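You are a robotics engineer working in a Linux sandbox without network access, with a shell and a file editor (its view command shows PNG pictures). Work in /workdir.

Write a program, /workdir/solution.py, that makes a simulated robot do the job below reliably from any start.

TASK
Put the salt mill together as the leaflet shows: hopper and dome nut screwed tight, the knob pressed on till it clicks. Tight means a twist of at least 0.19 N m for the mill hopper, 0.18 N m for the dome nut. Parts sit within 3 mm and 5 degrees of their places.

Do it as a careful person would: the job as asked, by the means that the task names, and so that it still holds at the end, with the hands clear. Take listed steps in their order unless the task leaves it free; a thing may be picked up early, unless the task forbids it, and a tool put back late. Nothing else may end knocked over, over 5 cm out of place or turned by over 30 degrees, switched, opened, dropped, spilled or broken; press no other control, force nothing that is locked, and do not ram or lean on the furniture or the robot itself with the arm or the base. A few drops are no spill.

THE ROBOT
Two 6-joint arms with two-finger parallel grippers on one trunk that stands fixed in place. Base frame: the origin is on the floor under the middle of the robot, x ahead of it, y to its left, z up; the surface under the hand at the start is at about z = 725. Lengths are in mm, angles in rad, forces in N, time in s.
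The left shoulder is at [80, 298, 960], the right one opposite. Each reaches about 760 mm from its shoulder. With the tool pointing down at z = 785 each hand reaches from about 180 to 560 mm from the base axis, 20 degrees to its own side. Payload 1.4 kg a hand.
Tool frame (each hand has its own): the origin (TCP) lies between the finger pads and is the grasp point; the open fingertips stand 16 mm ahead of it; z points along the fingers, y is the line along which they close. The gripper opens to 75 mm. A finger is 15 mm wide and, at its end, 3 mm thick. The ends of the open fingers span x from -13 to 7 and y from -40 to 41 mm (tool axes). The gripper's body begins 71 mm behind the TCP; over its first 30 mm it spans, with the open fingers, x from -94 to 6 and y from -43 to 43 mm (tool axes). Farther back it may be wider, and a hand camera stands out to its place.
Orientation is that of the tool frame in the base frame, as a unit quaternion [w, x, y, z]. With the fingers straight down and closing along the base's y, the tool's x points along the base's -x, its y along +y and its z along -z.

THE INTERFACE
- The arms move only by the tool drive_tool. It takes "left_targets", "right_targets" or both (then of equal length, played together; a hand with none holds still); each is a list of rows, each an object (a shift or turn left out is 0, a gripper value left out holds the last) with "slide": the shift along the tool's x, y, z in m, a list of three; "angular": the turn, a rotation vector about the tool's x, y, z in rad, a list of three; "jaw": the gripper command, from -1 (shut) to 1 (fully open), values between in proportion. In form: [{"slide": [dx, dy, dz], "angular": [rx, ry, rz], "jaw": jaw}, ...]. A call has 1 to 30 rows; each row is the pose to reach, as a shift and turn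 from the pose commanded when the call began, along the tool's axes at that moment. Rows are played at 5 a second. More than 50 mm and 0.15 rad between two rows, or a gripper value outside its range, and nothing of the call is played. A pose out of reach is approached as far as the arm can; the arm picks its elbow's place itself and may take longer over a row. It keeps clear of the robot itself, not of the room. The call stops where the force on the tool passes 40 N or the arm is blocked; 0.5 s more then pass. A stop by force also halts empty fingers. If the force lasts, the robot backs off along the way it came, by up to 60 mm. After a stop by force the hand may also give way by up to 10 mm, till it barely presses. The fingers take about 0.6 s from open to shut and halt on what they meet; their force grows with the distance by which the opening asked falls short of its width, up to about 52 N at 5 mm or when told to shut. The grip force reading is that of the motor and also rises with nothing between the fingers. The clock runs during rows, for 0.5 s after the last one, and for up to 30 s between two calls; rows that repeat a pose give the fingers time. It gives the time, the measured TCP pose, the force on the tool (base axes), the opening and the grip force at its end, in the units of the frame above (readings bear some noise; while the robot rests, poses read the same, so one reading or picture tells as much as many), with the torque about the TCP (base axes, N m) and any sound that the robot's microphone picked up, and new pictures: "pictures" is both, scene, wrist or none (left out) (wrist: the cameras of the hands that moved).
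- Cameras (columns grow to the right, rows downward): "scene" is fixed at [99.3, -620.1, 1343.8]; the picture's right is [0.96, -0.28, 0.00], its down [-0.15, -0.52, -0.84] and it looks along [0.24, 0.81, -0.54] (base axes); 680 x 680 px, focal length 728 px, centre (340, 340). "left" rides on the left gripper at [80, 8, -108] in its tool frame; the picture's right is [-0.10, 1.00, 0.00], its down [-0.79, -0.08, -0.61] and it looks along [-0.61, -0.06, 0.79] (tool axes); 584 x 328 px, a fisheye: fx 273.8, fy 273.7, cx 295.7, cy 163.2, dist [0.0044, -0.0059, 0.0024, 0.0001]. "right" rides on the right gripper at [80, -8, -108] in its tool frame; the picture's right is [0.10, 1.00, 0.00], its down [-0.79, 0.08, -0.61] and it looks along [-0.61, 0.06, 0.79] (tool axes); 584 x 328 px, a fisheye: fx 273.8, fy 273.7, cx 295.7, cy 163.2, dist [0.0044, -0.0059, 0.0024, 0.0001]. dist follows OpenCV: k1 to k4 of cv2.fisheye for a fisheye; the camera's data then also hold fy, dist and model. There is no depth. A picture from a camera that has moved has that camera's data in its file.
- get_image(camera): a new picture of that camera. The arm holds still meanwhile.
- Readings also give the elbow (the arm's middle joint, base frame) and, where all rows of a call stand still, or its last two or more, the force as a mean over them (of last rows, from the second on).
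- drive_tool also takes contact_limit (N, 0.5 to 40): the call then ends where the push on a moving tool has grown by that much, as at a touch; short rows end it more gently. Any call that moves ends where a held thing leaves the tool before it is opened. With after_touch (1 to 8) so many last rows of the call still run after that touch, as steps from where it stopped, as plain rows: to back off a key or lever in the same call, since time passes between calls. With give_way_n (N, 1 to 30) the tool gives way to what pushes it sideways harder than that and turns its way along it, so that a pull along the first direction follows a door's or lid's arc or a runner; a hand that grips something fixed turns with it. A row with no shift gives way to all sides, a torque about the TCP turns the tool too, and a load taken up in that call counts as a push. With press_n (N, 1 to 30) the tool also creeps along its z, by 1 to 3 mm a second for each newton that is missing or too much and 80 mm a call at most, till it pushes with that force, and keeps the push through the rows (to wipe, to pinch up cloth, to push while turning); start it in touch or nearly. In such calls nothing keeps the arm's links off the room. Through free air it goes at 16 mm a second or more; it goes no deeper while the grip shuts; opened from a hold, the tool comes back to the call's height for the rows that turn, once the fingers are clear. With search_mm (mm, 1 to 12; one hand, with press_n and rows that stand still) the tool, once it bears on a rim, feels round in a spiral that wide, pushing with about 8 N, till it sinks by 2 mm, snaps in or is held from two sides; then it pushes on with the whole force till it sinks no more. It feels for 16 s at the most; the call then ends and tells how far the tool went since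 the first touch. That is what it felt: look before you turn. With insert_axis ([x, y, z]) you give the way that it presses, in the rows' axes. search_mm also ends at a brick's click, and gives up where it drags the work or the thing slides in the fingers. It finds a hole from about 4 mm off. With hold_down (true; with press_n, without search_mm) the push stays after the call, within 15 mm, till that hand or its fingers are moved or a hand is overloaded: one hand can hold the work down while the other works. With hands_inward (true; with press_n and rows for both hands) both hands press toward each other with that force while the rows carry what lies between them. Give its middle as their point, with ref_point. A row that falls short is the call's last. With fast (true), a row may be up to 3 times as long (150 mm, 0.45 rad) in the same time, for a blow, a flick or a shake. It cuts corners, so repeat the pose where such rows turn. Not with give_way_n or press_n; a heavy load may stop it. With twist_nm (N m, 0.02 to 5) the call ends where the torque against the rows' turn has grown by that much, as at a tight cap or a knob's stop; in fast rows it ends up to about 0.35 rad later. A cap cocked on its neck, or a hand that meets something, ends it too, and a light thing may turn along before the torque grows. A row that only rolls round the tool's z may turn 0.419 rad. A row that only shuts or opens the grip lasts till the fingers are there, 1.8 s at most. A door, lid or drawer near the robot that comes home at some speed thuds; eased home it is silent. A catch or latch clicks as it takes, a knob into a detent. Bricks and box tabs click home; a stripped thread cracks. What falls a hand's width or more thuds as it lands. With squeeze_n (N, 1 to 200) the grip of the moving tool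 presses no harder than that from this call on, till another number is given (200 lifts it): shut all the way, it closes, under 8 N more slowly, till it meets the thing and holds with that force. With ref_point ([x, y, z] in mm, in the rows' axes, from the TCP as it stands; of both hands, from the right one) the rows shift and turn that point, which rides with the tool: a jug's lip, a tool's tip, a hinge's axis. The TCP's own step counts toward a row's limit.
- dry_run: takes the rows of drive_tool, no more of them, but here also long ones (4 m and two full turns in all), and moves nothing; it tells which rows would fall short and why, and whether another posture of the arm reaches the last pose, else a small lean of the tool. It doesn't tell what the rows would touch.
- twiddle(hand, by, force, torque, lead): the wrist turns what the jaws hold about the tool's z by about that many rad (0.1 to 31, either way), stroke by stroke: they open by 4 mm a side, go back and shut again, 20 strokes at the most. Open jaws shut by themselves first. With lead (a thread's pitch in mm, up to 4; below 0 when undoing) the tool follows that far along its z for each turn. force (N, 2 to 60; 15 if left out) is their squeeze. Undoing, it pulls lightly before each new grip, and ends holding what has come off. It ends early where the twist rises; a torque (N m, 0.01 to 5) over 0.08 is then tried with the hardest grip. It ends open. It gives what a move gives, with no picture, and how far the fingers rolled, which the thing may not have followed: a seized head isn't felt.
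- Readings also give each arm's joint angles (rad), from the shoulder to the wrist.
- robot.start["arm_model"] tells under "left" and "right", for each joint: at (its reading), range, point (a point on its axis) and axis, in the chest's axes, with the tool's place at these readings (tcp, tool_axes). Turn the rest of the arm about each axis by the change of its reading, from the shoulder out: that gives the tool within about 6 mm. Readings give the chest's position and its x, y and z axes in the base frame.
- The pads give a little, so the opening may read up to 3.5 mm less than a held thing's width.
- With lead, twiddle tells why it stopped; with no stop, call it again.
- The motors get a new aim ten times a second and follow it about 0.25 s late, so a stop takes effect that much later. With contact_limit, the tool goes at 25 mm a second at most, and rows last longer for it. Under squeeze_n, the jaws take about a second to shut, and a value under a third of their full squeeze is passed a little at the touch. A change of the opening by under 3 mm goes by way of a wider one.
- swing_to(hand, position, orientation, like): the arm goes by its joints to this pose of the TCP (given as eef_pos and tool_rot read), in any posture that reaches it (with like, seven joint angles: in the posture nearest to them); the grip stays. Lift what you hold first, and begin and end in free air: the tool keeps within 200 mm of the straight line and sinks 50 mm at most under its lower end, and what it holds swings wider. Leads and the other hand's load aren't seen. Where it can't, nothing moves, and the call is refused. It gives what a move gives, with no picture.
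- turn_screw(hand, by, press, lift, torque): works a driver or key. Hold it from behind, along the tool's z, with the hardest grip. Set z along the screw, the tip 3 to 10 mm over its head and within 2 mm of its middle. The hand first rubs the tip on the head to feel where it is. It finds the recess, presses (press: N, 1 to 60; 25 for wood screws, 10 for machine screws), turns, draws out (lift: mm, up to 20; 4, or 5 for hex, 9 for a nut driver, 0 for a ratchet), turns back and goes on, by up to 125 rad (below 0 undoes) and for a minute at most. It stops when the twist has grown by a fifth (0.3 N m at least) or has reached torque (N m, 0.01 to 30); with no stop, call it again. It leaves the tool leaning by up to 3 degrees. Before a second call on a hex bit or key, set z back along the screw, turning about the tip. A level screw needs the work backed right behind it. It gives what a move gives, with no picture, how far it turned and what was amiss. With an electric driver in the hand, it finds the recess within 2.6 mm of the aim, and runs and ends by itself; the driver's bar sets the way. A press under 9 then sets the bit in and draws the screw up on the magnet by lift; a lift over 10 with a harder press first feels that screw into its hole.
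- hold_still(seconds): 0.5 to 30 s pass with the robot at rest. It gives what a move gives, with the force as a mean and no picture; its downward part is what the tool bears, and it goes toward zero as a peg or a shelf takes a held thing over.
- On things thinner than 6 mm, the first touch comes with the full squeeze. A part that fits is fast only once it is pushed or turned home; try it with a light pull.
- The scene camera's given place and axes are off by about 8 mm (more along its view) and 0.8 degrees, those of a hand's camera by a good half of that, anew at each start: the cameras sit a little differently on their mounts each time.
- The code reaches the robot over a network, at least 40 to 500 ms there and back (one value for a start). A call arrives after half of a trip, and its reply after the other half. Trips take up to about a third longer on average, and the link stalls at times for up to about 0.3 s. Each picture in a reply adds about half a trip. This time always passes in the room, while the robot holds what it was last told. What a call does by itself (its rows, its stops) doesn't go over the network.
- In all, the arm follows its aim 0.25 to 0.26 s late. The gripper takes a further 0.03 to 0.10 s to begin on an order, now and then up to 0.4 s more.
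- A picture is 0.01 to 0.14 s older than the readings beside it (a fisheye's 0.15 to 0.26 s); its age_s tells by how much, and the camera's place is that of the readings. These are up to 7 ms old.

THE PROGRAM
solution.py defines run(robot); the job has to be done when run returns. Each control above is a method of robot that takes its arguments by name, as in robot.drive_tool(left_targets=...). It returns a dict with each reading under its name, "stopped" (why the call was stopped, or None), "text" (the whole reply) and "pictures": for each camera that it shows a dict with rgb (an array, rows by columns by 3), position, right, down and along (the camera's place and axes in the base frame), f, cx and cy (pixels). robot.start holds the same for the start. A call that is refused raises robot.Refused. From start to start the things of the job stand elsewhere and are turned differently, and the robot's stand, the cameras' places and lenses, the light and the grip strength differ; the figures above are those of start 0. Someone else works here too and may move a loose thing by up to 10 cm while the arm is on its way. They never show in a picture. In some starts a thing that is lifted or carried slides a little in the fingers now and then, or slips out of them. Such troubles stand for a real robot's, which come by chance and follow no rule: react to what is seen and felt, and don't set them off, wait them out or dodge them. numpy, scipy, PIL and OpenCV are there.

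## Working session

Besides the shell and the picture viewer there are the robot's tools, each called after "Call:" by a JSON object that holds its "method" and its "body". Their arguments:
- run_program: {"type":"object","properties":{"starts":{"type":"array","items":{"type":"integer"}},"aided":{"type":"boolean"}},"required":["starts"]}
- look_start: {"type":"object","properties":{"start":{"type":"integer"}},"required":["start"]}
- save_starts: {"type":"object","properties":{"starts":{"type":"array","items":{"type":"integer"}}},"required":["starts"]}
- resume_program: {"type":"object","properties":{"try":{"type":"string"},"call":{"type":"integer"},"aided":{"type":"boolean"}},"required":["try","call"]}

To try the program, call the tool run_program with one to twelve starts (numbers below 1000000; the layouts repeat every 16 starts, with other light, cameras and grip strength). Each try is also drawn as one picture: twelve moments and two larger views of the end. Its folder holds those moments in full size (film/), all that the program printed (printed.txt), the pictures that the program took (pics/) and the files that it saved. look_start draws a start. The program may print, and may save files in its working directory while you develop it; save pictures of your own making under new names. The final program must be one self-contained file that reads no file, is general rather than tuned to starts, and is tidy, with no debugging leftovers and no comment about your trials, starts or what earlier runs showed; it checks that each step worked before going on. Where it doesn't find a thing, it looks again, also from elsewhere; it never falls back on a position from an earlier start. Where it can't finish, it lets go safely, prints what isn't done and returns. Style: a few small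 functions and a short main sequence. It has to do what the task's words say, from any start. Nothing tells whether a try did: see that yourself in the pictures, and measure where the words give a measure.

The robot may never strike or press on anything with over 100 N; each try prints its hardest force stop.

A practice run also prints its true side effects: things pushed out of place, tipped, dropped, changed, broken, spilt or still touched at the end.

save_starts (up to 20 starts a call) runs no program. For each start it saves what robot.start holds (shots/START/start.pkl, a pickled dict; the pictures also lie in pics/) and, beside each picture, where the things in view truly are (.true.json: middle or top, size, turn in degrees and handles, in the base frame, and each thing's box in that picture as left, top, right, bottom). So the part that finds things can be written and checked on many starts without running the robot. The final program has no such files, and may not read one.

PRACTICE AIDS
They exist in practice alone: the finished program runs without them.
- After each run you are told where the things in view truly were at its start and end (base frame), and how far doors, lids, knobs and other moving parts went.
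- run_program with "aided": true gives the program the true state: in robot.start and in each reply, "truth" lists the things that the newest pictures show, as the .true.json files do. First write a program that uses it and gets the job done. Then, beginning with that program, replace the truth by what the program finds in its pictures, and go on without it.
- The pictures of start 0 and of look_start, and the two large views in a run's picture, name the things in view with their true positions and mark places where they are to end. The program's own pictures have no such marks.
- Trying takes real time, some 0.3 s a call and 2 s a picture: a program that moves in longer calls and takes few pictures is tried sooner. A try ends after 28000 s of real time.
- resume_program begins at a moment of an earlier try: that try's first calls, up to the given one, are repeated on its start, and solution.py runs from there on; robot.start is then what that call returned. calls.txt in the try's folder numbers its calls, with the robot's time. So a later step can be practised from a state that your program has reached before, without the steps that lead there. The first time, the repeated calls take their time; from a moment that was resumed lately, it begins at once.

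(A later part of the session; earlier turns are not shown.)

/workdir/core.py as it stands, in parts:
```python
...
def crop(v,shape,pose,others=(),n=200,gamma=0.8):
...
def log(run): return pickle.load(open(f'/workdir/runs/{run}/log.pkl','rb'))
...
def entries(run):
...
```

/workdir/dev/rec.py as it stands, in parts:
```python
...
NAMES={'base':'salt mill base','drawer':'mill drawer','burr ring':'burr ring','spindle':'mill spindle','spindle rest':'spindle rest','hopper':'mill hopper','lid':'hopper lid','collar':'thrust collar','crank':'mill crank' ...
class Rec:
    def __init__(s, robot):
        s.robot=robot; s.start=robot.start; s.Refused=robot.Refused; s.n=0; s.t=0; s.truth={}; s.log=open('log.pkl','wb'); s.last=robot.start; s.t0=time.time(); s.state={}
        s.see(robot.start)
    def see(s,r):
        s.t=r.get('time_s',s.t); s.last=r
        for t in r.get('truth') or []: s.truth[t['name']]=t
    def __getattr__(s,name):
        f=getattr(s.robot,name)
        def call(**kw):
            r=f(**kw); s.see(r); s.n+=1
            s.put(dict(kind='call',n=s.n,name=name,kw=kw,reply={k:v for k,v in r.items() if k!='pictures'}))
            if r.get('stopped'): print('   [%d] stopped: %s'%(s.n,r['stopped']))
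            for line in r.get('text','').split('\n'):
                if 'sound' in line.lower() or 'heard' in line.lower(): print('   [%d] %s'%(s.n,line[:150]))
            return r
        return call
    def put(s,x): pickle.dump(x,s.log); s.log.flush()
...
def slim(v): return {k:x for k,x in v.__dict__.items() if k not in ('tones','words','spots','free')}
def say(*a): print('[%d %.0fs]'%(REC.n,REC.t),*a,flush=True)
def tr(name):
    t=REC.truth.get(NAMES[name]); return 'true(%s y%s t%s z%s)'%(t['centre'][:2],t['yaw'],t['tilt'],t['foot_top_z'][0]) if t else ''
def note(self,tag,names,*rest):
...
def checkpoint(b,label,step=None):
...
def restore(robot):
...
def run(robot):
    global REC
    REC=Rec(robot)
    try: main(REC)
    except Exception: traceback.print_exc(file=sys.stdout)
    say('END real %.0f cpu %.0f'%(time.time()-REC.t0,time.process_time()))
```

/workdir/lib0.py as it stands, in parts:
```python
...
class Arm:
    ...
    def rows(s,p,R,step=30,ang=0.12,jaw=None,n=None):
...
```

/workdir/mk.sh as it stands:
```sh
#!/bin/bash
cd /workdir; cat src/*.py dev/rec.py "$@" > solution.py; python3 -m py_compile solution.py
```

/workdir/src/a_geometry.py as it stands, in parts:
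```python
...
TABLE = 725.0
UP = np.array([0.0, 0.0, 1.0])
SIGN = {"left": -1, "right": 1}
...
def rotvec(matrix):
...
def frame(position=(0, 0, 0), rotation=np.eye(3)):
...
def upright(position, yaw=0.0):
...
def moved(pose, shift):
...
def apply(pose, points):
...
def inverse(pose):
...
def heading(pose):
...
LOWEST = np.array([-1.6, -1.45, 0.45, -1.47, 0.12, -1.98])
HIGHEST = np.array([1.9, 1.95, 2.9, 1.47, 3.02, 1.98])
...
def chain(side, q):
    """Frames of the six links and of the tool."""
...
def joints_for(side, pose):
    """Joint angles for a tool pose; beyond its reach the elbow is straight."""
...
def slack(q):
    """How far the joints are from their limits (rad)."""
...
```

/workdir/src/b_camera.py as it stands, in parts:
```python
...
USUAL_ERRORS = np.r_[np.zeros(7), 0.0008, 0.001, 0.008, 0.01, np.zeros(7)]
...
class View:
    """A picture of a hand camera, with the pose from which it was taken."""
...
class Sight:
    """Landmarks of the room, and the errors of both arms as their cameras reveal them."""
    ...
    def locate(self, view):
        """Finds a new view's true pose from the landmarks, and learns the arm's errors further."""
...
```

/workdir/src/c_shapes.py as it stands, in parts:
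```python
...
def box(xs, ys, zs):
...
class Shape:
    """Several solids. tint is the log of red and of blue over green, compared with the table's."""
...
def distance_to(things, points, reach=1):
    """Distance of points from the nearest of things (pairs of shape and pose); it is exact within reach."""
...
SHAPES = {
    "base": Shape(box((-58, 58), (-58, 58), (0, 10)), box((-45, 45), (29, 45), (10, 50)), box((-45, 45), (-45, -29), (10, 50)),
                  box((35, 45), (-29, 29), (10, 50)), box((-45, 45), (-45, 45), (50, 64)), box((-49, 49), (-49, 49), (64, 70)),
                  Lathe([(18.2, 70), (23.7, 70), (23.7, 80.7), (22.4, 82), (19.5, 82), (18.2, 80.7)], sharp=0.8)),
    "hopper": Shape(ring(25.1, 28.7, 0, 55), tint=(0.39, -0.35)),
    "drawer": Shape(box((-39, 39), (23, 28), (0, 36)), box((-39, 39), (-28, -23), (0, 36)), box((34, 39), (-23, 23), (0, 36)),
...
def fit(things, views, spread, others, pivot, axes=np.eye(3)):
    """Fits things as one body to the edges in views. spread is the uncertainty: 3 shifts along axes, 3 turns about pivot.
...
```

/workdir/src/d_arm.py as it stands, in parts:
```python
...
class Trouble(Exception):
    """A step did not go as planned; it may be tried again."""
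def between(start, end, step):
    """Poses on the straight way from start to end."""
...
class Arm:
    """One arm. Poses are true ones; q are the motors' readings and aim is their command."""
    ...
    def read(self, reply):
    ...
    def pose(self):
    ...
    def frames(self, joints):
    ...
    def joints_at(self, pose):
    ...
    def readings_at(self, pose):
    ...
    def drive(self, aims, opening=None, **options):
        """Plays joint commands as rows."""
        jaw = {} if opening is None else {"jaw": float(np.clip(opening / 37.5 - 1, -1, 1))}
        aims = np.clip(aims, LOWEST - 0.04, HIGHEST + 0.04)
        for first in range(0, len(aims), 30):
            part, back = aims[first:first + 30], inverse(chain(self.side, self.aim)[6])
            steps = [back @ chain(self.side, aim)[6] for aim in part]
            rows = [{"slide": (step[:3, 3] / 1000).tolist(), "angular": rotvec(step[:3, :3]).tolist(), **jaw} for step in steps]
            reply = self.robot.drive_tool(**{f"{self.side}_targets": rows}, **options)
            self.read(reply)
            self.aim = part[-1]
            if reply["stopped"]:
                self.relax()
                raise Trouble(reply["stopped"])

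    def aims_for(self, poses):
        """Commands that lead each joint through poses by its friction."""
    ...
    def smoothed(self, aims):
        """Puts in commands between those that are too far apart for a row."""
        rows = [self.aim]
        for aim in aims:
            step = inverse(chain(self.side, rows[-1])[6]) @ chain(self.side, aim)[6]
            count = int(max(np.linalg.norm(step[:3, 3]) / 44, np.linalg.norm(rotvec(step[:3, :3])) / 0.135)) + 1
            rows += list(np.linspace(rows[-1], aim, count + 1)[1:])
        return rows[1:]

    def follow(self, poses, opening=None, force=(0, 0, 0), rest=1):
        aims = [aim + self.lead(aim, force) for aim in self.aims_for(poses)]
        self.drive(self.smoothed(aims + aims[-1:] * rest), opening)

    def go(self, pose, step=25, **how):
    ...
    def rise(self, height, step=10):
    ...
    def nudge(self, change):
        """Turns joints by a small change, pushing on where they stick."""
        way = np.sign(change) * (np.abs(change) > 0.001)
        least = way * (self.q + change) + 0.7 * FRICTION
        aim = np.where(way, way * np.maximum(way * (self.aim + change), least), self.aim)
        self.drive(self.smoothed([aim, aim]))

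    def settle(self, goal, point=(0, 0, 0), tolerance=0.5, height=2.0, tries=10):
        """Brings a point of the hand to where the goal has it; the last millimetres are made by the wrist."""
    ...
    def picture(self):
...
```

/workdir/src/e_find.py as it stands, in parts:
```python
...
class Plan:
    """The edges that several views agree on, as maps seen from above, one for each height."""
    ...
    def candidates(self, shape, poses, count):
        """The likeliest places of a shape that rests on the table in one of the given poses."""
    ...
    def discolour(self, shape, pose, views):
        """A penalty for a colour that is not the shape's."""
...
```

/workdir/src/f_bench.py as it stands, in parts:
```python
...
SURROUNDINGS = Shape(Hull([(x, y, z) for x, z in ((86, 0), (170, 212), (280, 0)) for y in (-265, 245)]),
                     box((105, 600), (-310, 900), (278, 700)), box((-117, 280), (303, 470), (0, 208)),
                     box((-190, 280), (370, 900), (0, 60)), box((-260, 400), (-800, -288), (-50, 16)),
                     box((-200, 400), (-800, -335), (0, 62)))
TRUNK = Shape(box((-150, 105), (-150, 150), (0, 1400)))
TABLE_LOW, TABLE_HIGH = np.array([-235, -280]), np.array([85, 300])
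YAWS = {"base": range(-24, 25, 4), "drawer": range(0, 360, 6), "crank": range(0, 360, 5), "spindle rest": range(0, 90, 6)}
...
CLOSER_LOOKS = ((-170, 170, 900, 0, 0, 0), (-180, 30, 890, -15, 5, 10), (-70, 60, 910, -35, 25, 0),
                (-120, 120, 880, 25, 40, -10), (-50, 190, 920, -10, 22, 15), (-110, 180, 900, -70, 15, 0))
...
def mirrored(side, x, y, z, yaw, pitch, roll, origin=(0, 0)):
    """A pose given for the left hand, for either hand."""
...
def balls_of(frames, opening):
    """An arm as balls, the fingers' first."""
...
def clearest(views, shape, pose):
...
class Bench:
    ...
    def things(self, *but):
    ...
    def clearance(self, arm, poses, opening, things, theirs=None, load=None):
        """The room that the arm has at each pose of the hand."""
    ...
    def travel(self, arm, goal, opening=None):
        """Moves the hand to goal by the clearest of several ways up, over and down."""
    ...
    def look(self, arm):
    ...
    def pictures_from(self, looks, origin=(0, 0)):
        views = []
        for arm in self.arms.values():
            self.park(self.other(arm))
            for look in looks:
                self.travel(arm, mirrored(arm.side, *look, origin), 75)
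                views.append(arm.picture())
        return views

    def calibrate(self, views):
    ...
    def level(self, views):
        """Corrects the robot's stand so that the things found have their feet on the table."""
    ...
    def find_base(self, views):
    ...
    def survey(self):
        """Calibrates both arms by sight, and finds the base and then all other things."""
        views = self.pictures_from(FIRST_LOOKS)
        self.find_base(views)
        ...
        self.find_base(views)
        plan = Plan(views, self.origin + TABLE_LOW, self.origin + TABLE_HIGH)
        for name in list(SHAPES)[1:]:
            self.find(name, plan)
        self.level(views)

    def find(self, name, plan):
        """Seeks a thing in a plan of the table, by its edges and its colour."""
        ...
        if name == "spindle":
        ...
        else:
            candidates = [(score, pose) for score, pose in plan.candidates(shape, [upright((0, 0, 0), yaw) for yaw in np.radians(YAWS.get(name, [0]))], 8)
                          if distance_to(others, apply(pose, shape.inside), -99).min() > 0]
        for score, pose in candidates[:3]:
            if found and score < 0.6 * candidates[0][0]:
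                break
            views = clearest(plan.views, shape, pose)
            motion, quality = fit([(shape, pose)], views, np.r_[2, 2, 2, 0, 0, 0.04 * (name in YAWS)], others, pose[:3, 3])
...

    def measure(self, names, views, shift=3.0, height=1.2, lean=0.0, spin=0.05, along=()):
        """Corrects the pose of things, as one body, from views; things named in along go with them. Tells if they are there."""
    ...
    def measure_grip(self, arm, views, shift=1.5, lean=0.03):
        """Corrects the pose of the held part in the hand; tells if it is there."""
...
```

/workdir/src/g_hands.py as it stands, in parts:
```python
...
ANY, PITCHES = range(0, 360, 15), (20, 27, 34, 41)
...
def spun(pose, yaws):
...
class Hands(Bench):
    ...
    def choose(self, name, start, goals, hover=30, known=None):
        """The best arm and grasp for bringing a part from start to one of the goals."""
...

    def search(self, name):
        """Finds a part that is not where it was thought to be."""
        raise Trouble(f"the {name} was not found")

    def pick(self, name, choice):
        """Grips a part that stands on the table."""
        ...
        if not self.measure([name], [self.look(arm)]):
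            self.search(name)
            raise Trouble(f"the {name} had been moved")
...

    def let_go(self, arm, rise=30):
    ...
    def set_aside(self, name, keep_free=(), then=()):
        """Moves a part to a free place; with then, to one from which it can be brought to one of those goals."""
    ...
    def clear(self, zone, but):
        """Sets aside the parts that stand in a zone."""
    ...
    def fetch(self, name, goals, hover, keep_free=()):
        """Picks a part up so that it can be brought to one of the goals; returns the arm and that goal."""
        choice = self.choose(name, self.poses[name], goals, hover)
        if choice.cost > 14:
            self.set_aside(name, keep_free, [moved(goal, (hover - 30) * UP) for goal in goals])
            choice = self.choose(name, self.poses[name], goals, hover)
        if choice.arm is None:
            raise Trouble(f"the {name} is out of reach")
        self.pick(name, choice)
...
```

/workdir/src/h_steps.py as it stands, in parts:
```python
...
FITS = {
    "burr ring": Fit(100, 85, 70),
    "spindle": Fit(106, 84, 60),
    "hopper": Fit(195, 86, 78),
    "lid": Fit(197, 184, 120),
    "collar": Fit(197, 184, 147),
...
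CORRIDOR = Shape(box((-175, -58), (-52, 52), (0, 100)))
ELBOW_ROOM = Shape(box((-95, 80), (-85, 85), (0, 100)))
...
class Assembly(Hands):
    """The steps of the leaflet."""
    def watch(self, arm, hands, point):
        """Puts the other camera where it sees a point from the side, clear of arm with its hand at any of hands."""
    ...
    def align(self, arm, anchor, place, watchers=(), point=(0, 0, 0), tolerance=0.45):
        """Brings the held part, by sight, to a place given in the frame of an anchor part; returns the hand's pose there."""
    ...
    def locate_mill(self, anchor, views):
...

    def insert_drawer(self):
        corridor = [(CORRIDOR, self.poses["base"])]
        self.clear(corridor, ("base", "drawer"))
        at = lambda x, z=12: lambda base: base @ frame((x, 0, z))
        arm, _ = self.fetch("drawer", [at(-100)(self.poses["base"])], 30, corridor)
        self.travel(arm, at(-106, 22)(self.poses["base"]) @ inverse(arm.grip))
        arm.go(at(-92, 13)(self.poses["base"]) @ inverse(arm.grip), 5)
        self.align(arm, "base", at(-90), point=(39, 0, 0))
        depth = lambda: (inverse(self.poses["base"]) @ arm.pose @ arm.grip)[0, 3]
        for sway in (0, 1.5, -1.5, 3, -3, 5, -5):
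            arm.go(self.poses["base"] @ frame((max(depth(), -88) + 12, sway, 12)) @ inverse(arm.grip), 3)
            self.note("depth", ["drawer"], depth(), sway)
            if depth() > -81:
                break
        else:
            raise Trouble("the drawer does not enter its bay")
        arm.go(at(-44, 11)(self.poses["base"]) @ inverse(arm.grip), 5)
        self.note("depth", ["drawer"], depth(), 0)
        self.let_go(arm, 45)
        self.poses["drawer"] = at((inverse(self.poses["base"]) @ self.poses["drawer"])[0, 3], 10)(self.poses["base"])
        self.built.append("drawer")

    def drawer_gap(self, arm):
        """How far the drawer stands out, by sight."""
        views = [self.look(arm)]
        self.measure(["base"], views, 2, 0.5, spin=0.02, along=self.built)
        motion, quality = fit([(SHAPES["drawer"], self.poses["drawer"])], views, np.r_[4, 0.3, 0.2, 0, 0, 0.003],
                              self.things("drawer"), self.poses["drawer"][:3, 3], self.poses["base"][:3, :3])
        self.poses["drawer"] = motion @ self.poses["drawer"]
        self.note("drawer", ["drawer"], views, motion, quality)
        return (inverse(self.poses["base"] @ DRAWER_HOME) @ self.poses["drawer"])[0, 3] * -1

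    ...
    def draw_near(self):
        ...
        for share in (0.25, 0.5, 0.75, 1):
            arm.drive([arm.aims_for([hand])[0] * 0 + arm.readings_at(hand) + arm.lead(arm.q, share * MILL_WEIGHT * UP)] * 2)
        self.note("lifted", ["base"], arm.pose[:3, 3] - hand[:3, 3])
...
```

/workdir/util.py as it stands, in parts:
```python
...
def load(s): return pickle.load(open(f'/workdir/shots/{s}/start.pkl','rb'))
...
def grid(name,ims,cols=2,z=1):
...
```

View /workdir/v/a.png

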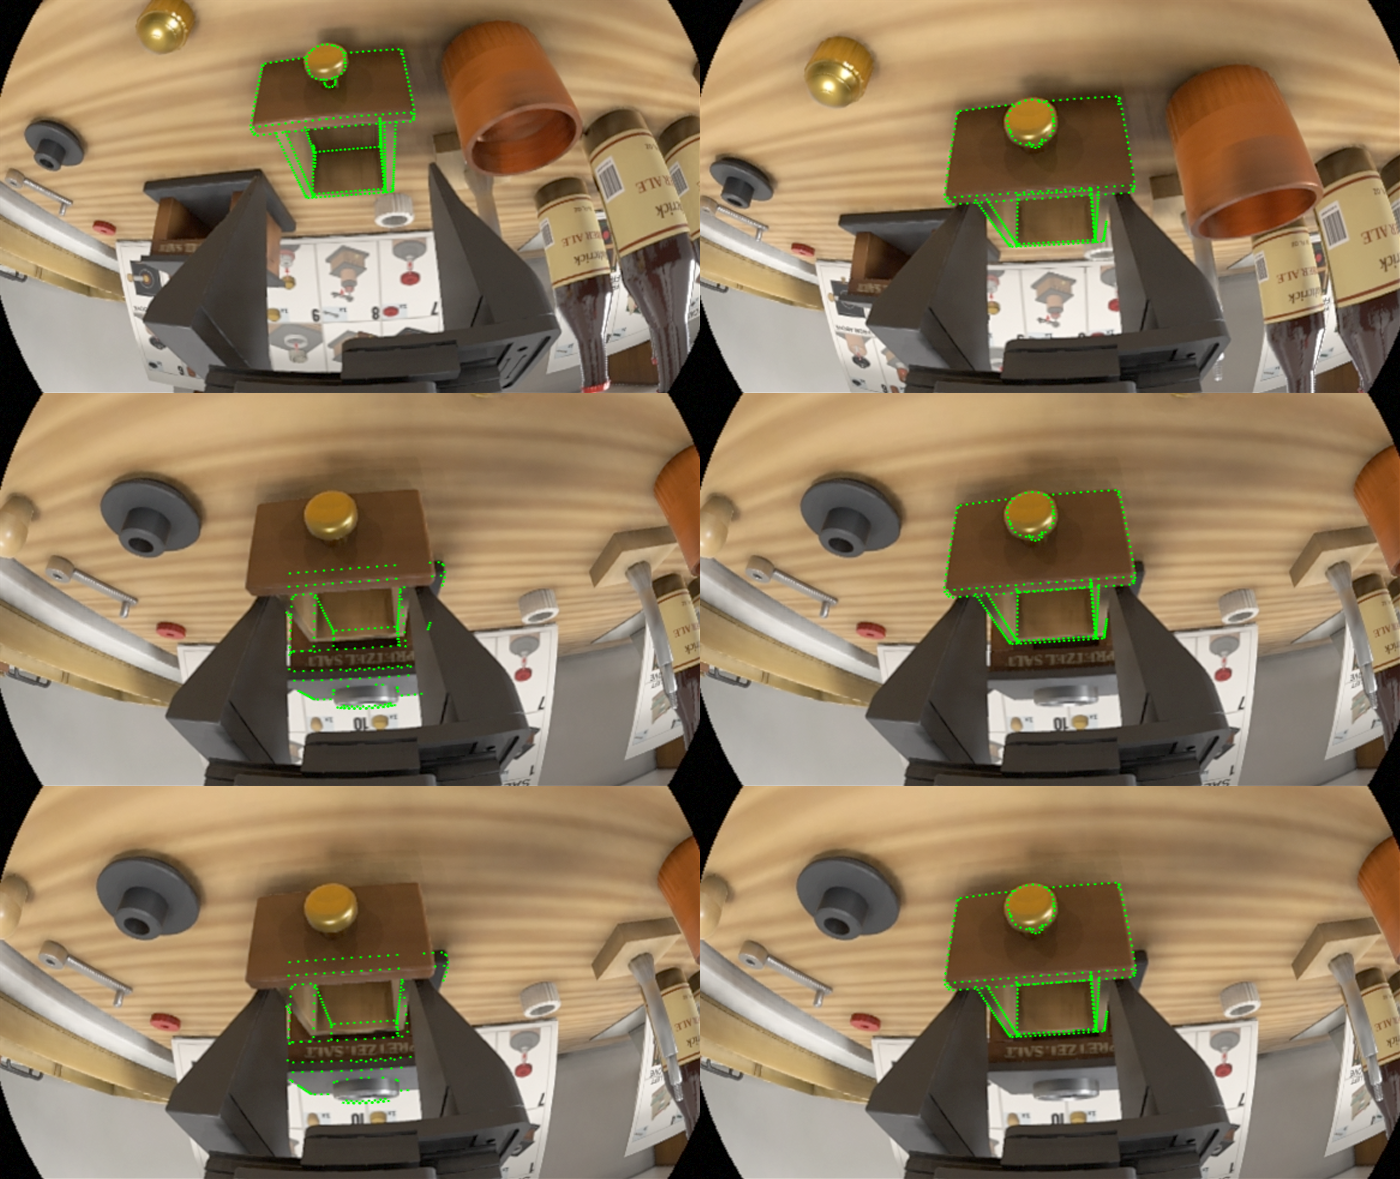

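```bash
cd /workdir; ls runs/010_start1/pics | head -8; cat runs/010_start1/pics/$(ls runs/010_start1/pics | grep json | grep -v true | sed -n 4p); cat >> core.py <<'E'
def pics_of(run):
    "views rebuilt from a run's pictures"
    E=[e for e in entries(run) if e['kind']=='call']; out=[]; op={'left':75,'right':75}
    files=[f for f in sorted(glob.glob(f'/workdir/runs/{run}/pics/*.json')) if 'true' not in f and '/000_' not in f]
    for e in E:
        for s in op: op[s]=e['reply'].get(s+'_grip_width',op[s])
        if e['name']=='get_image':
            f=files[len(out)]; p=json.load(open(f)); p=p.get('camera',p) if isinstance(p.get('camera'),dict) else p; p['rgb']=np.ascontiguousarray(cv2.imread(f[:-4]+'png')[...,::-1])
            out.append((e['n'],e['kw']['camera'],p,op[e['kw']['camera']]))
    return out
E
python3 -c "
from core import *
P=pics_of('010_start1'); print(len(P),P[0][2].keys())"
```

```text
000_left.json
000_left.png
000_right.json
000_right.png
000_scene.json
000_scene.png
006_left.json
006_left.png
{"position": [277.7, 363.7, 1057.0], "right": [0.8054, 0.5523, -0.2152], "down": [0.4378, -0.3096, 0.8441], "along": [0.3995, -0.774, -0.4911], "f": 273.8, "cx": 295.7, "cy": 163.2, "fy": 273.7, "dist": [0.0044, -0.0059, 0.0024, 0.0001], "model": "fisheye", "age_s": 0.242}25 dict_keys(['position', 'right', 'down', 'along', 'f', 'cx', 'cy', 'fy', 'dist', 'model', 'age_s', 'rgb'])
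```

```bash
cd /workdir; cat >> core.py <<'E'
def fake_arm(side):
    a=Arm.__new__(Arm); a.side=side; a.stand=np.eye(4); a.errors=USUAL_ERRORS; a.play=np.zeros(6); a.lag=np.zeros(6); a.held=None; a.opening=75; a.q=joints_for(side,mirrored(side,300,350,1020,0,10,0)); return a
def fake_bench():
    b=Assembly.__new__(Assembly); b.arms={s:fake_arm(s) for s in SIGN}; b.poses={}; b.room=[(TRUNK,np.eye(4))]; b.built=['base']; b.note=lambda *a:None; return b
def survey_of(run):
    views=[View(s,p,op,np.zeros(6),np.eye(4)) for n,s,p,op in pics_of(run)[:22]]
    b=fake_bench(); b.find_base(views); b.origin=b.poses['base'][:2,3]
    return b,views
def load_ck(run,n):
    d=pickle.load(open(f'/workdir/runs/{run}/ck_{n}.pkl','rb')); b=fake_bench(); b.__dict__.update(d['bench']); b.sight=Sight.__new__(Sight); b.sight.__dict__.update(d['sight'])
    b.room=[(TRUNK,np.eye(4)),(SURROUNDINGS,frame((*b.origin,TABLE)))]
    for s,x in d['arms'].items(): b.arms[s].__dict__.update(x)
    return b
E
cat > t.py <<'E'
from core import *
b,views=survey_of('010_start1')
plan=Plan(views,b.origin+TABLE_LOW,b.origin+TABLE_HIGH)
for n in list(SHAPES)[1:-1]: print(n,b.find(n,plan),end='; ')
sh=SHAPES['knob']
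for sc,p in plan.candidates(sh,[np.eye(4)],10):
    vs=clearest(views,sh,p); m,q=fit([(sh,p)],vs,np.r_[2,2,2,0,0,0],b.things(),p[:3,3]); print(sc,p[:3,3],q,plan.discolour(sh,m@p,vs),distance_to(b.things(),apply(p,sh.inside),-99).min())
p=upright((430,-48,725)); vs=clearest(views,sh,p); m,q=fit([(sh,p)],vs,np.r_[3,3,2,0,0,0],b.things(),p[:3,3]); print((m@p)[:3,3],q,plan.discolour(sh,m@p,vs))
grid('a',[crop(v,sh,m@p,b.things()) for v in vs],6)
E
python3 t.py
```

```text
hopper True; drawer True; lid True; burr ring True; collar True; crank True; spindle rest True; spindle True; dome nut True; 0.5980848 [561.08  44.36 725.  ] 0.5250737463126843 0.13475738290774808 -9.600071409352267
0.40398654 [ 456.08 -279.64  725.  ] 0.26960352422907485 0.6327761863955825 -4.1867540991075884
0.39985463 [372.08  41.36 725.  ] 0.23268436578171092 0.24542520496852965 -11.614560349552335
0.32143378 [576.08 182.36 725.  ] 0.4418122977346278 0 -11.312702775187404
0.2904756 [ 355.58 -150.64  725.  ] 0.2993368237347295 0.1166814041039943 -8.976384554988158
0.23436368 [ 487.58 -218.14  725.  ] 0.2676190476190476 0.12892083632259116 -8.941771559834205
0.19820458 [552.08 165.86 725.  ] 0.28141176470588236 0 -7.4826487419281875
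0.17660283 [385.58 245.36 725.  ] 0.5802380952380952 0.49207012581502 -26.525857166799028
0.16413935 [435.08 -47.14 725.  ] 0.6878921568627451 0 41.62931816236447
0.1639566 [520.58 -90.64 725.  ] 0.2433333333333333 0.09702917932796407 -27.172676910347946
[431.19 -48.51 727.08] 0.6894607843137255 0
```

View /workdir/v/a.png

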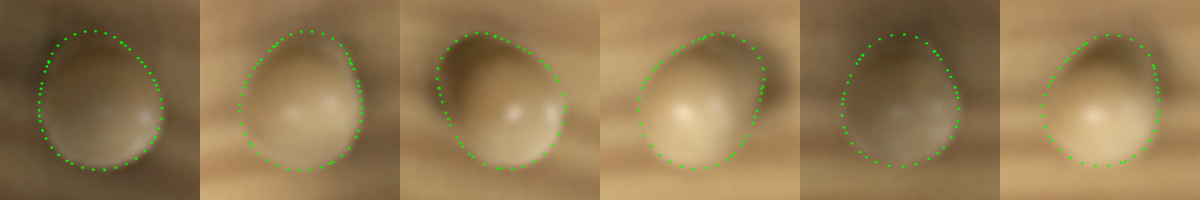

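```bash
cd /workdir; cat > t.py <<'E'
from core import *
for o in ((450,55),(450,-45),(450,5),(500,155),(600,5),(550,-45)):
  b=fake_bench(); b.origin=np.array(o); b.room.append((SURROUNDINGS,frame((*o,TABLE)))); b.poses={'base':upright((*o,TABLE))}
  for s,a in b.arms.items():
    P=[mirrored(s,*l,o) for l in CLOSER_LOOKS]
    print(o,s,b.clearance(a,P,75,b.things()).round(),np.round([slack(a.joints_at(p)) for p in P],2), b.clearance(a,[mirrored(s,300,350,1020,0,10,0)],75,b.things()).round())
E
python3 t.py; tail -4 runs/010_start0/calls.txt; python3 -c "
from core import *
for e in entries('010_start0')[-4:]: print(e['n'],e['name'],list(e['kw'])[:1],e['reply'].get('left_eef_pos'),e['reply'].get('right_eef_pos'))"
```

```text
(450, 55) left [40. 27. 41. 30. 38. 39.] [0.48 0.65 0.87 0.72 0.75 0.6 ] [70.]
(450, 55) right [ 43. -11.   7. -11.  59.  40.] [0.45 0.58 0.79 0.45 0.82 0.65] [77.]
(450, -45) left [41. -4. 13. -4. 38. 38.] [0.45 0.59 0.8  0.48 0.82 0.64] [70.]
(450, -45) right [38. 29. 39. 22. 55. 38.] [0.47 0.65 0.87 0.73 0.76 0.61] [77.]
(450, 5) left [27. 27. 40. 27. 38. 29.] [0.47 0.64 0.85 0.62 0.79 0.63] [70.]
(450, 5) right [50. 21. 35. 25. 57. 27.] [0.47 0.63 0.84 0.6  0.8  0.63] [77.]
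(500, 155) left [50. 60. 46. 64. 38. 41.] [0.45 0.6  0.82 0.61 0.57 0.49] [77.]
(500, 155) right [29. 40. 55. 29. 35. 25.] [0.27 0.24 0.33 0.1  0.72 0.52] [89.]
(600, 5) left [51. 51. 34. 46. 38. 41.] [0.25 0.35 0.52 0.67 0.49 0.38] [42.]
(600, 5) right [50. 49. 32. 49. 56. 48.] [0.24 0.33 0.48 0.64 0.5  0.38] [42.]
(550, -45) left [35. 28. 61. 29. 38. 35.] [0.32 0.41 0.62 0.54 0.65 0.5 ] [41.]
(550, -45) right [50. 27. 35. 33. 54. 47.] [0.38 0.51 0.73 0.78 0.62 0.49] [41.]
37 80.0 s get_image
38 85.7 s drive_tool
39 89.5 s drive_tool
40 89.7 s get_image
37 get_image ['camera'] None None
38 drive_tool ['left_targets'] [309.9, 349.2, 1018.0] [313.3, -353.0, 1026.0]
39 drive_tool ['right_targets'] [310.0, 349.3, 1018.5] [276.2, -108.0, 900.0]
40 get_image ['camera'] None None
```

```bash
cd /workdir; cat > t.py <<'E'
from core import *
b=fake_bench(); o=(450,55); a=b.arms['right']
for l in CLOSER_LOOKS[1:4]:
    p=mirrored('right',*l,o); B=balls_of(a.frames(a.joints_at(p)),75); d=distance_to(b.room,B[:,:3],80)-B[:,3]; print(B[d.argmin()],d.min(),a.joints_at(p))
D=log('009_start0'); print(D['start']['arm_model'].keys()); print({k:v for k,v in D['start']['arm_model']['left'].items() if k!='joints'} if isinstance(D['start']['arm_model']['left'],dict) else '')
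E
python3 t.py
```

```text
[ 145.33 -194.31 1197.23   55.  ] -10.691034939730542 [0.89 0.45 1.63 0.89 1.48 0.63]
[ 153.11 -212.42 1200.98   55.  ] 7.422280503617969 [0.75 0.42 1.61 0.68 1.63 0.13]
[ 139.17 -193.81 1198.85   55.  ] -11.192695302101043 [0.93 0.44 1.74 1.02 2.29 1.45]
dict_keys(['left', 'right'])
{'at': [0.08133, 0.18919, 0.0, 1.51268, 1.4385, 1.57446, 0.07837], 'range': [[-2.58309, 3.01942], [-1.53589, 2.05949], [0.0, 0.0], [0.03491, 3.05433], [-1.53589, 1.53589], [0.03491, 3.10669], [-2.05949, 2.05949]], 'point': [[60.0, 300.0, -40.9], [79.9, 298.3, 0.0], [79.9, 298.3, 0.0], [129.4, 294.3, 259.3], [379.3, 273.9, 286.7], [418.8, 270.7, 212.8], [379.5, 274.1, 177.4]], 'axis': [[0.0, 0.0, -1.0], [0.0813, 0.9967, 0.0], [0.0, 0.0, 0.0], [0.0813, 0.9967, 0.0], [0.0813, 0.9967, 0.0], [0.9967, -0.0813, 0.0012], [-0.0015, -0.0035, 1.0]], 'slides': [False, False, False, False, False, False, False], 'tcp': [335.7, 274.7, 46.4], 'tool_axes': [[-1.0, 0.003, -0.0015], [0.003, 1.0, 0.0035], [0.0015, 0.0035, -1.0]]}
```

View /workdir/runs/010_start2/film.png

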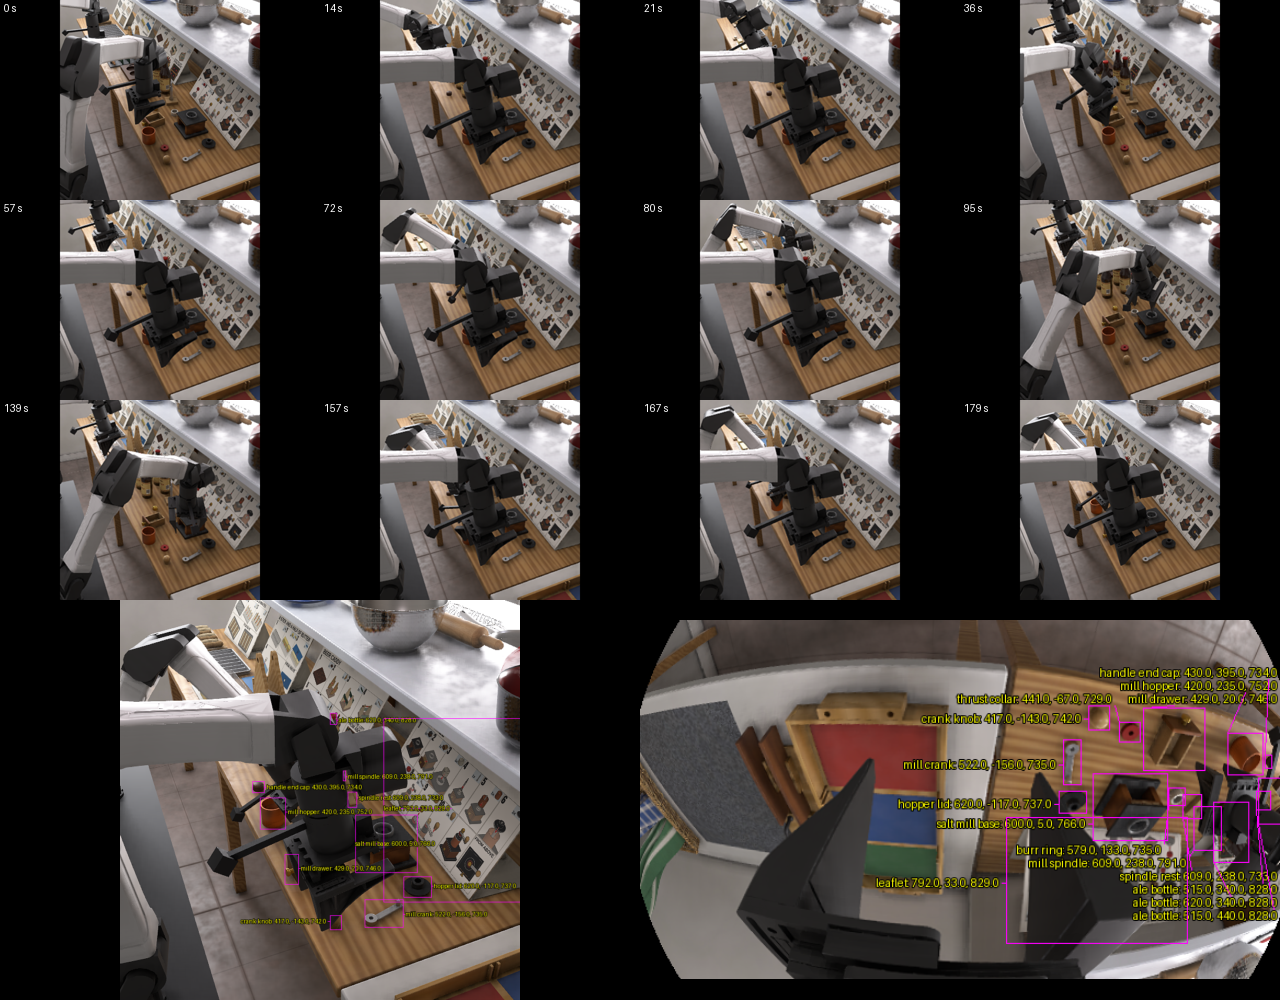

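```bash
cd /workdir; python3 - <<'E'
def sub(p,a,b):
    s=open(p).read(); assert a in s,(p,a); open(p,'w').write(s.replace(a,b))
f='/workdir/src/f_bench.py'; d='/workdir/src/d_arm.py'; g='/workdir/src/g_hands.py'; h='/workdir/src/h_steps.py'
sub(f,"TRUNK = Shape(box((-150, 105), (-150, 150), (0, 1400)))","TRUNK = Shape(box((-150, 105), (-150, 150), (0, 1080)), box((-150, 90), (-100, 100), (1080, 1400)))")
sub(d,'''        rows = [self.aim]
        for aim in aims:
            step = inverse(chain(self.side, rows[-1])[6]) @ chain(self.side, aim)[6]
            count = int(max(np.linalg.norm(step[:3, 3]) / 44, np.linalg.norm(rotvec(step[:3, :3])) / 0.135)) + 1
            rows += list(np.linspace(rows[-1], aim, count + 1)[1:])
        return rows[1:]
''','''        rows, rest = [self.aim], list(np.clip(aims, LOWEST - 0.04, HIGHEST + 0.04))
        while rest:
            step = inverse(chain(self.side, rows[-1])[6]) @ chain(self.side, rest[0])[6]
            if np.linalg.norm(step[:3, 3]) > 48 or np.linalg.norm(rotvec(step[:3, :3])) > 0.145:
                rest.insert(0, (rows[-1] + rest[0]) / 2)
            else:
                rows.append(rest.pop(0))
        return rows[1:]
''')
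sub(d,"        aims = np.clip(aims, LOWEST - 0.04, HIGHEST + 0.04)\n","        aims = self.smoothed(aims)\n")
sub(d,"        self.drive(self.smoothed(aims + aims[-1:] * rest), opening)","        self.drive(aims + aims[-1:] * rest, opening, **options)")
sub(d,"force=(0, 0, 0), rest=1):","force=(0, 0, 0), rest=1, **options):")
sub(d,"self.drive(self.smoothed([aim, aim]))","self.drive([aim, aim])")
sub(f,'''np.radians(YAWS.get(name, [0]))], 8)''','''np.radians(YAWS.get(name, [0]))], 24)''')
sub(f,'''        for score, pose in candidates[:3]:
            if found and score < 0.6 * candidates[0][0]:
                break
''','''        for score, pose in candidates[:6]:
            if found and max(merit for merit, _ in found) > 0.6 and score < 0.6 * candidates[0][0]:
                break
''')
sub(f,'''            for look in looks:
                self.travel(arm, mirrored(arm.side, *look, origin), 75)
                views.append(arm.picture())
''','''            for look in looks:
                poses = [moved(mirrored(arm.side, *look, origin), rise * UP) for rise in range(0, 121, 30)]
                self.travel(arm, poses[self.clearance(arm, poses, 75, self.things()).clip(max=20).argmax()], 75)
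                views.append(arm.picture())
''')
sub(f,'''        plan = Plan(views, self.origin + TABLE_LOW, self.origin + TABLE_HIGH)
        for name in list(SHAPES)[1:]:
            self.find(name, plan)
        self.level(views)
''','''        self.find_loose(views)
        self.level(views)

    def find_loose(self, views):
        self.poses = {name: self.poses[name] for name in self.built}
        plan = Plan(views, self.origin + TABLE_LOW, self.origin + TABLE_HIGH)
        for name in SHAPES:
            if name not in self.built:
                self.find(name, plan)

    def search(self):
        """Looks over the table again for the loose things."""
        self.find_loose([self.sight.locate(view) for view in self.pictures_from(CLOSER_LOOKS, self.origin)])
''')
sub(g,'''    def search(self, name):
        """Finds a part that is not where it was thought to be."""
        raise Trouble(f"the {name} was not found")

''','')
sub(g,'self.search(name)','self.search()')
sub(g,'''        choice = self.choose(name, self.poses[name], goals, hover)
        if choice.cost > 14:
            self.set_aside(name, keep_free, [moved(goal, (hover - 30) * UP) for goal in goals])
            choice = self.choose(name, self.poses[name], goals, hover)
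''','''        choice = self.choose(name, self.poses[name], goals, hover)
        for bearable in (20, 30, 49):
            if choice.cost > bearable:
                self.set_aside(name, keep_free, [moved(goal, (hover - 30) * UP) for goal in goals])
                choice = self.choose(name, self.poses[name], goals, hover)
''')
s=open(h).read(); a=s.index('    def insert_drawer'); b=s.index('    def drawer_gap')
s=s[:a]+'''    def insert_drawer(self):
        """Slides the drawer half-way in; held askew, it enters with one corner and is then guided by that side."""
        corridor = [(CORRIDOR, self.poses["base"])]
        self.clear(corridor, ("base", "drawer"))
        arm, _ = self.fetch("drawer", [self.poses["base"] @ frame((-100, 0, 10))], 45, corridor)
        rear = lambda x, y, z, yaw: self.poses["base"] @ upright((x, y, z), yaw) @ frame((-39, 0, 0)) @ inverse(arm.grip)
        for side in (1, -1, 1):
            self.travel(arm, rear(-75, 0, 55, 0))
            views = [self.look(arm)]
            self.measure_grip(arm, views)
            self.locate_mill("base", views)
            arm.follow(between(arm.pose, rear(-54, -4 * side, 16, -0.14 * side), 8))
            arm.go(rear(-54, -4 * side, 10, -0.14 * side), 2)
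            arm.settle(rear(-54, -4 * side, 10, -0.14 * side), apply(arm.grip, (39, 0, 0)), 1.5, 1.2, 4)
            self.note("rear", ["drawer"], apply(inverse(self.poses["base"]) @ arm.pose @ arm.grip, (39, 0, 0)))
            way = [arm.pose] + [rear(x, y * side, 9, yaw * side) for x, y, yaw in
                                ((-43, -4, -0.14), (-42, 4, -0.14), (-34, 3, -0.07), (-25, 0, 0))]
            arm.follow([pose for a, b in zip(way, way[1:]) for pose in between(a, b, 2.5)])
            self.note("rear", ["drawer"], apply(inverse(self.poses["base"]) @ arm.pose @ arm.grip, (39, 0, 0)))
            if apply(inverse(self.poses["base"]) @ arm.pose @ arm.grip, (39, 0, 0))[0] > -37:
                break
            arm.go(rear(-65, 0, 14, 0), 5)
        else:
            raise Trouble("the drawer does not enter its bay")
        arm.go(rear(-4, 0, 10, 0), 4)
        self.note("rear", ["drawer"], apply(inverse(self.poses["base"]) @ arm.pose @ arm.grip, (39, 0, 0)))
        self.let_go(arm, 45)
        self.poses["drawer"] = self.poses["base"] @ frame(((inverse(self.poses["base"]) @ self.poses["drawer"])[0, 3], 0, 10))
        self.built.append("drawer")

'''+s[b:]
s+='''
    def lower(self, arm, hand, depth):
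        """Lowers the hand from a pose by depth; where the part catches, it feels round in widening circles."""
        sunk, radius = lambda: hand[2, 3] - arm.pose[2, 3], 0
        while sunk() < depth - 1.2 and radius < 6:
            before = sunk()
            low = moved(hand, -min(before + 8, depth + 3) * UP)
            circle = [moved(low, radius * np.r_[np.cos(a), np.sin(a), 0]) for a in np.arange(0, 6.9, 0.6) if radius]
            arm.follow(between(arm.pose, low, 2) + circle + [low] * bool(radius))
            self.note("sunk", [arm.held], sunk(), radius, (arm.pose @ arm.grip - hand @ arm.grip)[:2, 3])
            radius = 0 if sunk() > before + 1.5 else radius + 1.5
        return depth - sunk()

    def stack(self, name, yaws=ANY):
        """Puts a part on the mill's axis."""
        fits, axis = FITS[name], self.poses["base"]
        arm, goal = self.fetch(name, spun(moved(axis, fits.seat * UP), yaws), fits.over - fits.seat, [(ELBOW_ROOM, axis)])
        anchor = "spindle" if fits.entry > 150 else "base"
        at = lambda height: lambda pose: upright((*apply(pose, (0, 0, 121 * (anchor == "spindle")))[:2], self.poses["base"][2, 3] + height), heading(goal))
        hand = lambda height: at(height)(self.poses[anchor]) @ inverse(arm.grip)
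        self.travel(arm, hand(fits.over))
        watchers = self.watch(arm, [hand(fits.over), hand(fits.entry), hand(fits.seat)], at(fits.entry)(self.poses[anchor])[:3, 3])
        arm.go(hand(fits.entry + 6), 10)
        arm.go(hand(fits.entry), 2)
        short = self.lower(arm, self.align(arm, anchor, at(fits.entry), watchers), fits.entry - fits.seat)
        self.note("short", [name], short)
        self.let_go(arm, 0)
        self.poses[name] = upright(at(fits.seat + max(short, 0))(self.poses[anchor])[:3, 3], heading(self.poses[name]))
        self.built.append(name)
        arm.rise(25)
        self.measure([name], [self.look(eye) for eye in (arm, *watchers)], 1, 3, 0.02)
'''
s=s.replace('''arm.drive([arm.aims_for([hand])[0] * 0 + arm.readings_at(hand)''','''arm.drive([arm.readings_at(hand)''')
open(h,'w').write(s)
r='/workdir/dev/rec.py'
sub(r,"def say(*a): print('[%d %.0fs]'%(REC.n,REC.t),*a,flush=True)","def say(*a):\n    with open('trace.txt','a') as f: print('[%d %.0fs]'%(REC.n,REC.t),*a,file=f)\n    if a[0] in('CHECKPOINT',) or a[0].startswith('END'): print('[%d %.0fs]'%(REC.n,REC.t),*a)")
sub(r,"print('   [%d] stopped: %s'%(s.n,r['stopped']))","say('   STOPPED',r['stopped'])")
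sub(r,'''            for line in r.get('text','').split('\\n'):
                if 'sound' in line.lower() or 'heard' in line.lower(): print('   [%d] %s'%(s.n,line[:150]))
''','''            for k in r:
                if k not in KNOWN and 'joints allow' not in k: say('   EXTRA',k,str(r[k])[:200])
''')
sub(r,"class Rec:","KNOWN={'stopped','text','time_s','chest position','chest axes','truth','pictures','taken'}|{s+'_'+k for s in SIGN for k in ('eef_pos','tool_rot','force','torque','grip_width','grasp_force','joint angles','elbow')}\nclass Rec:")
sub(r,"except Exception: traceback.print_exc(file=sys.stdout)","except Exception: say('   ',traceback.format_exc()); print(traceback.format_exc()[-300:])")
E
cat > dev/x2.py <<'E'
def main(robot):
    b,k=restore(robot)
    steps=[('survey',),('insert_drawer',),('shut_drawer',),('draw_near',),('stack','burr ring'),('stack','spindle'),('stack','hopper')]
    for i in range(k,len(steps)):
        if i and set(SHAPES)-set(b.poses): b.search()
        for attempt in range(3):
            try: getattr(b,steps[i][0])(*steps[i][1:]); break
            except Trouble as e:
                say('   TROUBLE',e)
                if 'moved' not in str(e): raise
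        if i==0:
            for n,p in b.poses.items(): say(n,p[:3,3],'%.0f'%np.degrees(heading(p)),tr(n))
        checkpoint(b,steps[i],i+1)
E
./mk.sh dev/x2.py
```

```text
(no output)
```

Call:
{"method": "resume_program", "body": {"try": "010_start3", "call": 51, "aided": true}}

```text
start 3: the program ran to its end; ended at 733 s after 294 calls; force stops 0; side effects: none; picture: runs/011_start3/film.png
truly, at the start (base frame, mm): mill drawer middle [377.0, 130.0, 746.0], turned -90.0 degrees; burr ring middle [521.0, 164.0, 735.0], turned -93.0 degrees; mill spindle middle [442.0, 223.0, 791.0], turned -79.0 degrees; hopper lid middle [363.0, -94.0, 737.0], turned -114.0 degrees; thrust collar middle [537.0, -201.0, 729.0], turned -24.0 degrees; mill crank middle [426.0, -209.0, 735.0], turned 19.0 degrees; mill hopper middle [354.0, 215.0, 752.0], turned 5.0 degrees; dome nut middle [304.0, 60.0, 735.0], turned -65.0 degrees; crank knob middle [326.0, -189.0, 742.0], turned -23.0 degrees; ale bottle middle [415.0, 440.0, 828.0], turned -82.0 degrees; handle end cap middle [330.0, 395.0, 734.0], turned -90.0 degrees; ale bottle middle [415.0, 340.0, 828.0], turned -104.0 degrees; ale bottle middle [520.0, 440.0, 828.0], turned -70.0 degrees; ale bottle middle [520.0, 340.0, 828.0], turned -95.0 degrees; caddy base middle [465.0, 615.0, 736.0], turned -90.0 degrees; salt mill base middle [500.0, 5.0, 766.0], turned -90.0 degrees
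truly, at the end (base frame, mm): mill drawer middle [455.0, 23.0, 758.0], turned -87.0 degrees; burr ring middle [473.0, 23.0, 807.0], turned -67.0 degrees; mill spindle middle [473.0, 23.0, 847.0], turned -103.0 degrees; hopper lid middle [363.0, -94.0, 737.0], turned -114.0 degrees; thrust collar middle [537.0, -201.0, 729.0], turned -24.0 degrees; mill crank middle [426.0, -209.0, 735.0], turned 19.0 degrees; mill hopper middle [468.0, 21.0, 832.0], turned -24.0 degrees; dome nut middle [304.0, 60.0, 735.0], turned -65.0 degrees; crank knob middle [326.0, -189.0, 742.0], turned -23.0 degrees; salt mill base middle [473.0, 23.0, 766.0], turned -87.0 degrees; spindle rest middle [439.0, 224.0, 733.0], turned -79.0 degrees; ale bottle middle [415.0, 340.0, 828.0], turned -104.0 degrees; ale bottle middle [520.0, 340.0, 828.0], turned -95.0 degrees; leaflet middle [676.0, -2.0, 830.0], turned -92.0 degrees; ale bottle middle [415.0, 440.0, 828.0], turned -82.0 degrees; ale bottle middle [520.0, 440.0, 828.0], turned -70.0 degrees
[83 210s] CHECKPOINT ('insert_drawer',) call 83 real 110 cpu 5
[93 230s] CHECKPOINT ('shut_drawer',) call 93 real 141 cpu 7
[110 262s] CHECKPOINT ('draw_near',) call 110 real 206 cpu 10
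[201 454s] CHECKPOINT ('stack', 'burr ring') call 201 real 565 cpu 37
[276 622s] CHECKPOINT ('stack', 'spindle') call 276 real 894 cpu 62
[345 733s] CHECKPOINT ('stack', 'hopper') call 345 real 1121 cpu 74
[345 733s] END real 1121 cpu 74
```

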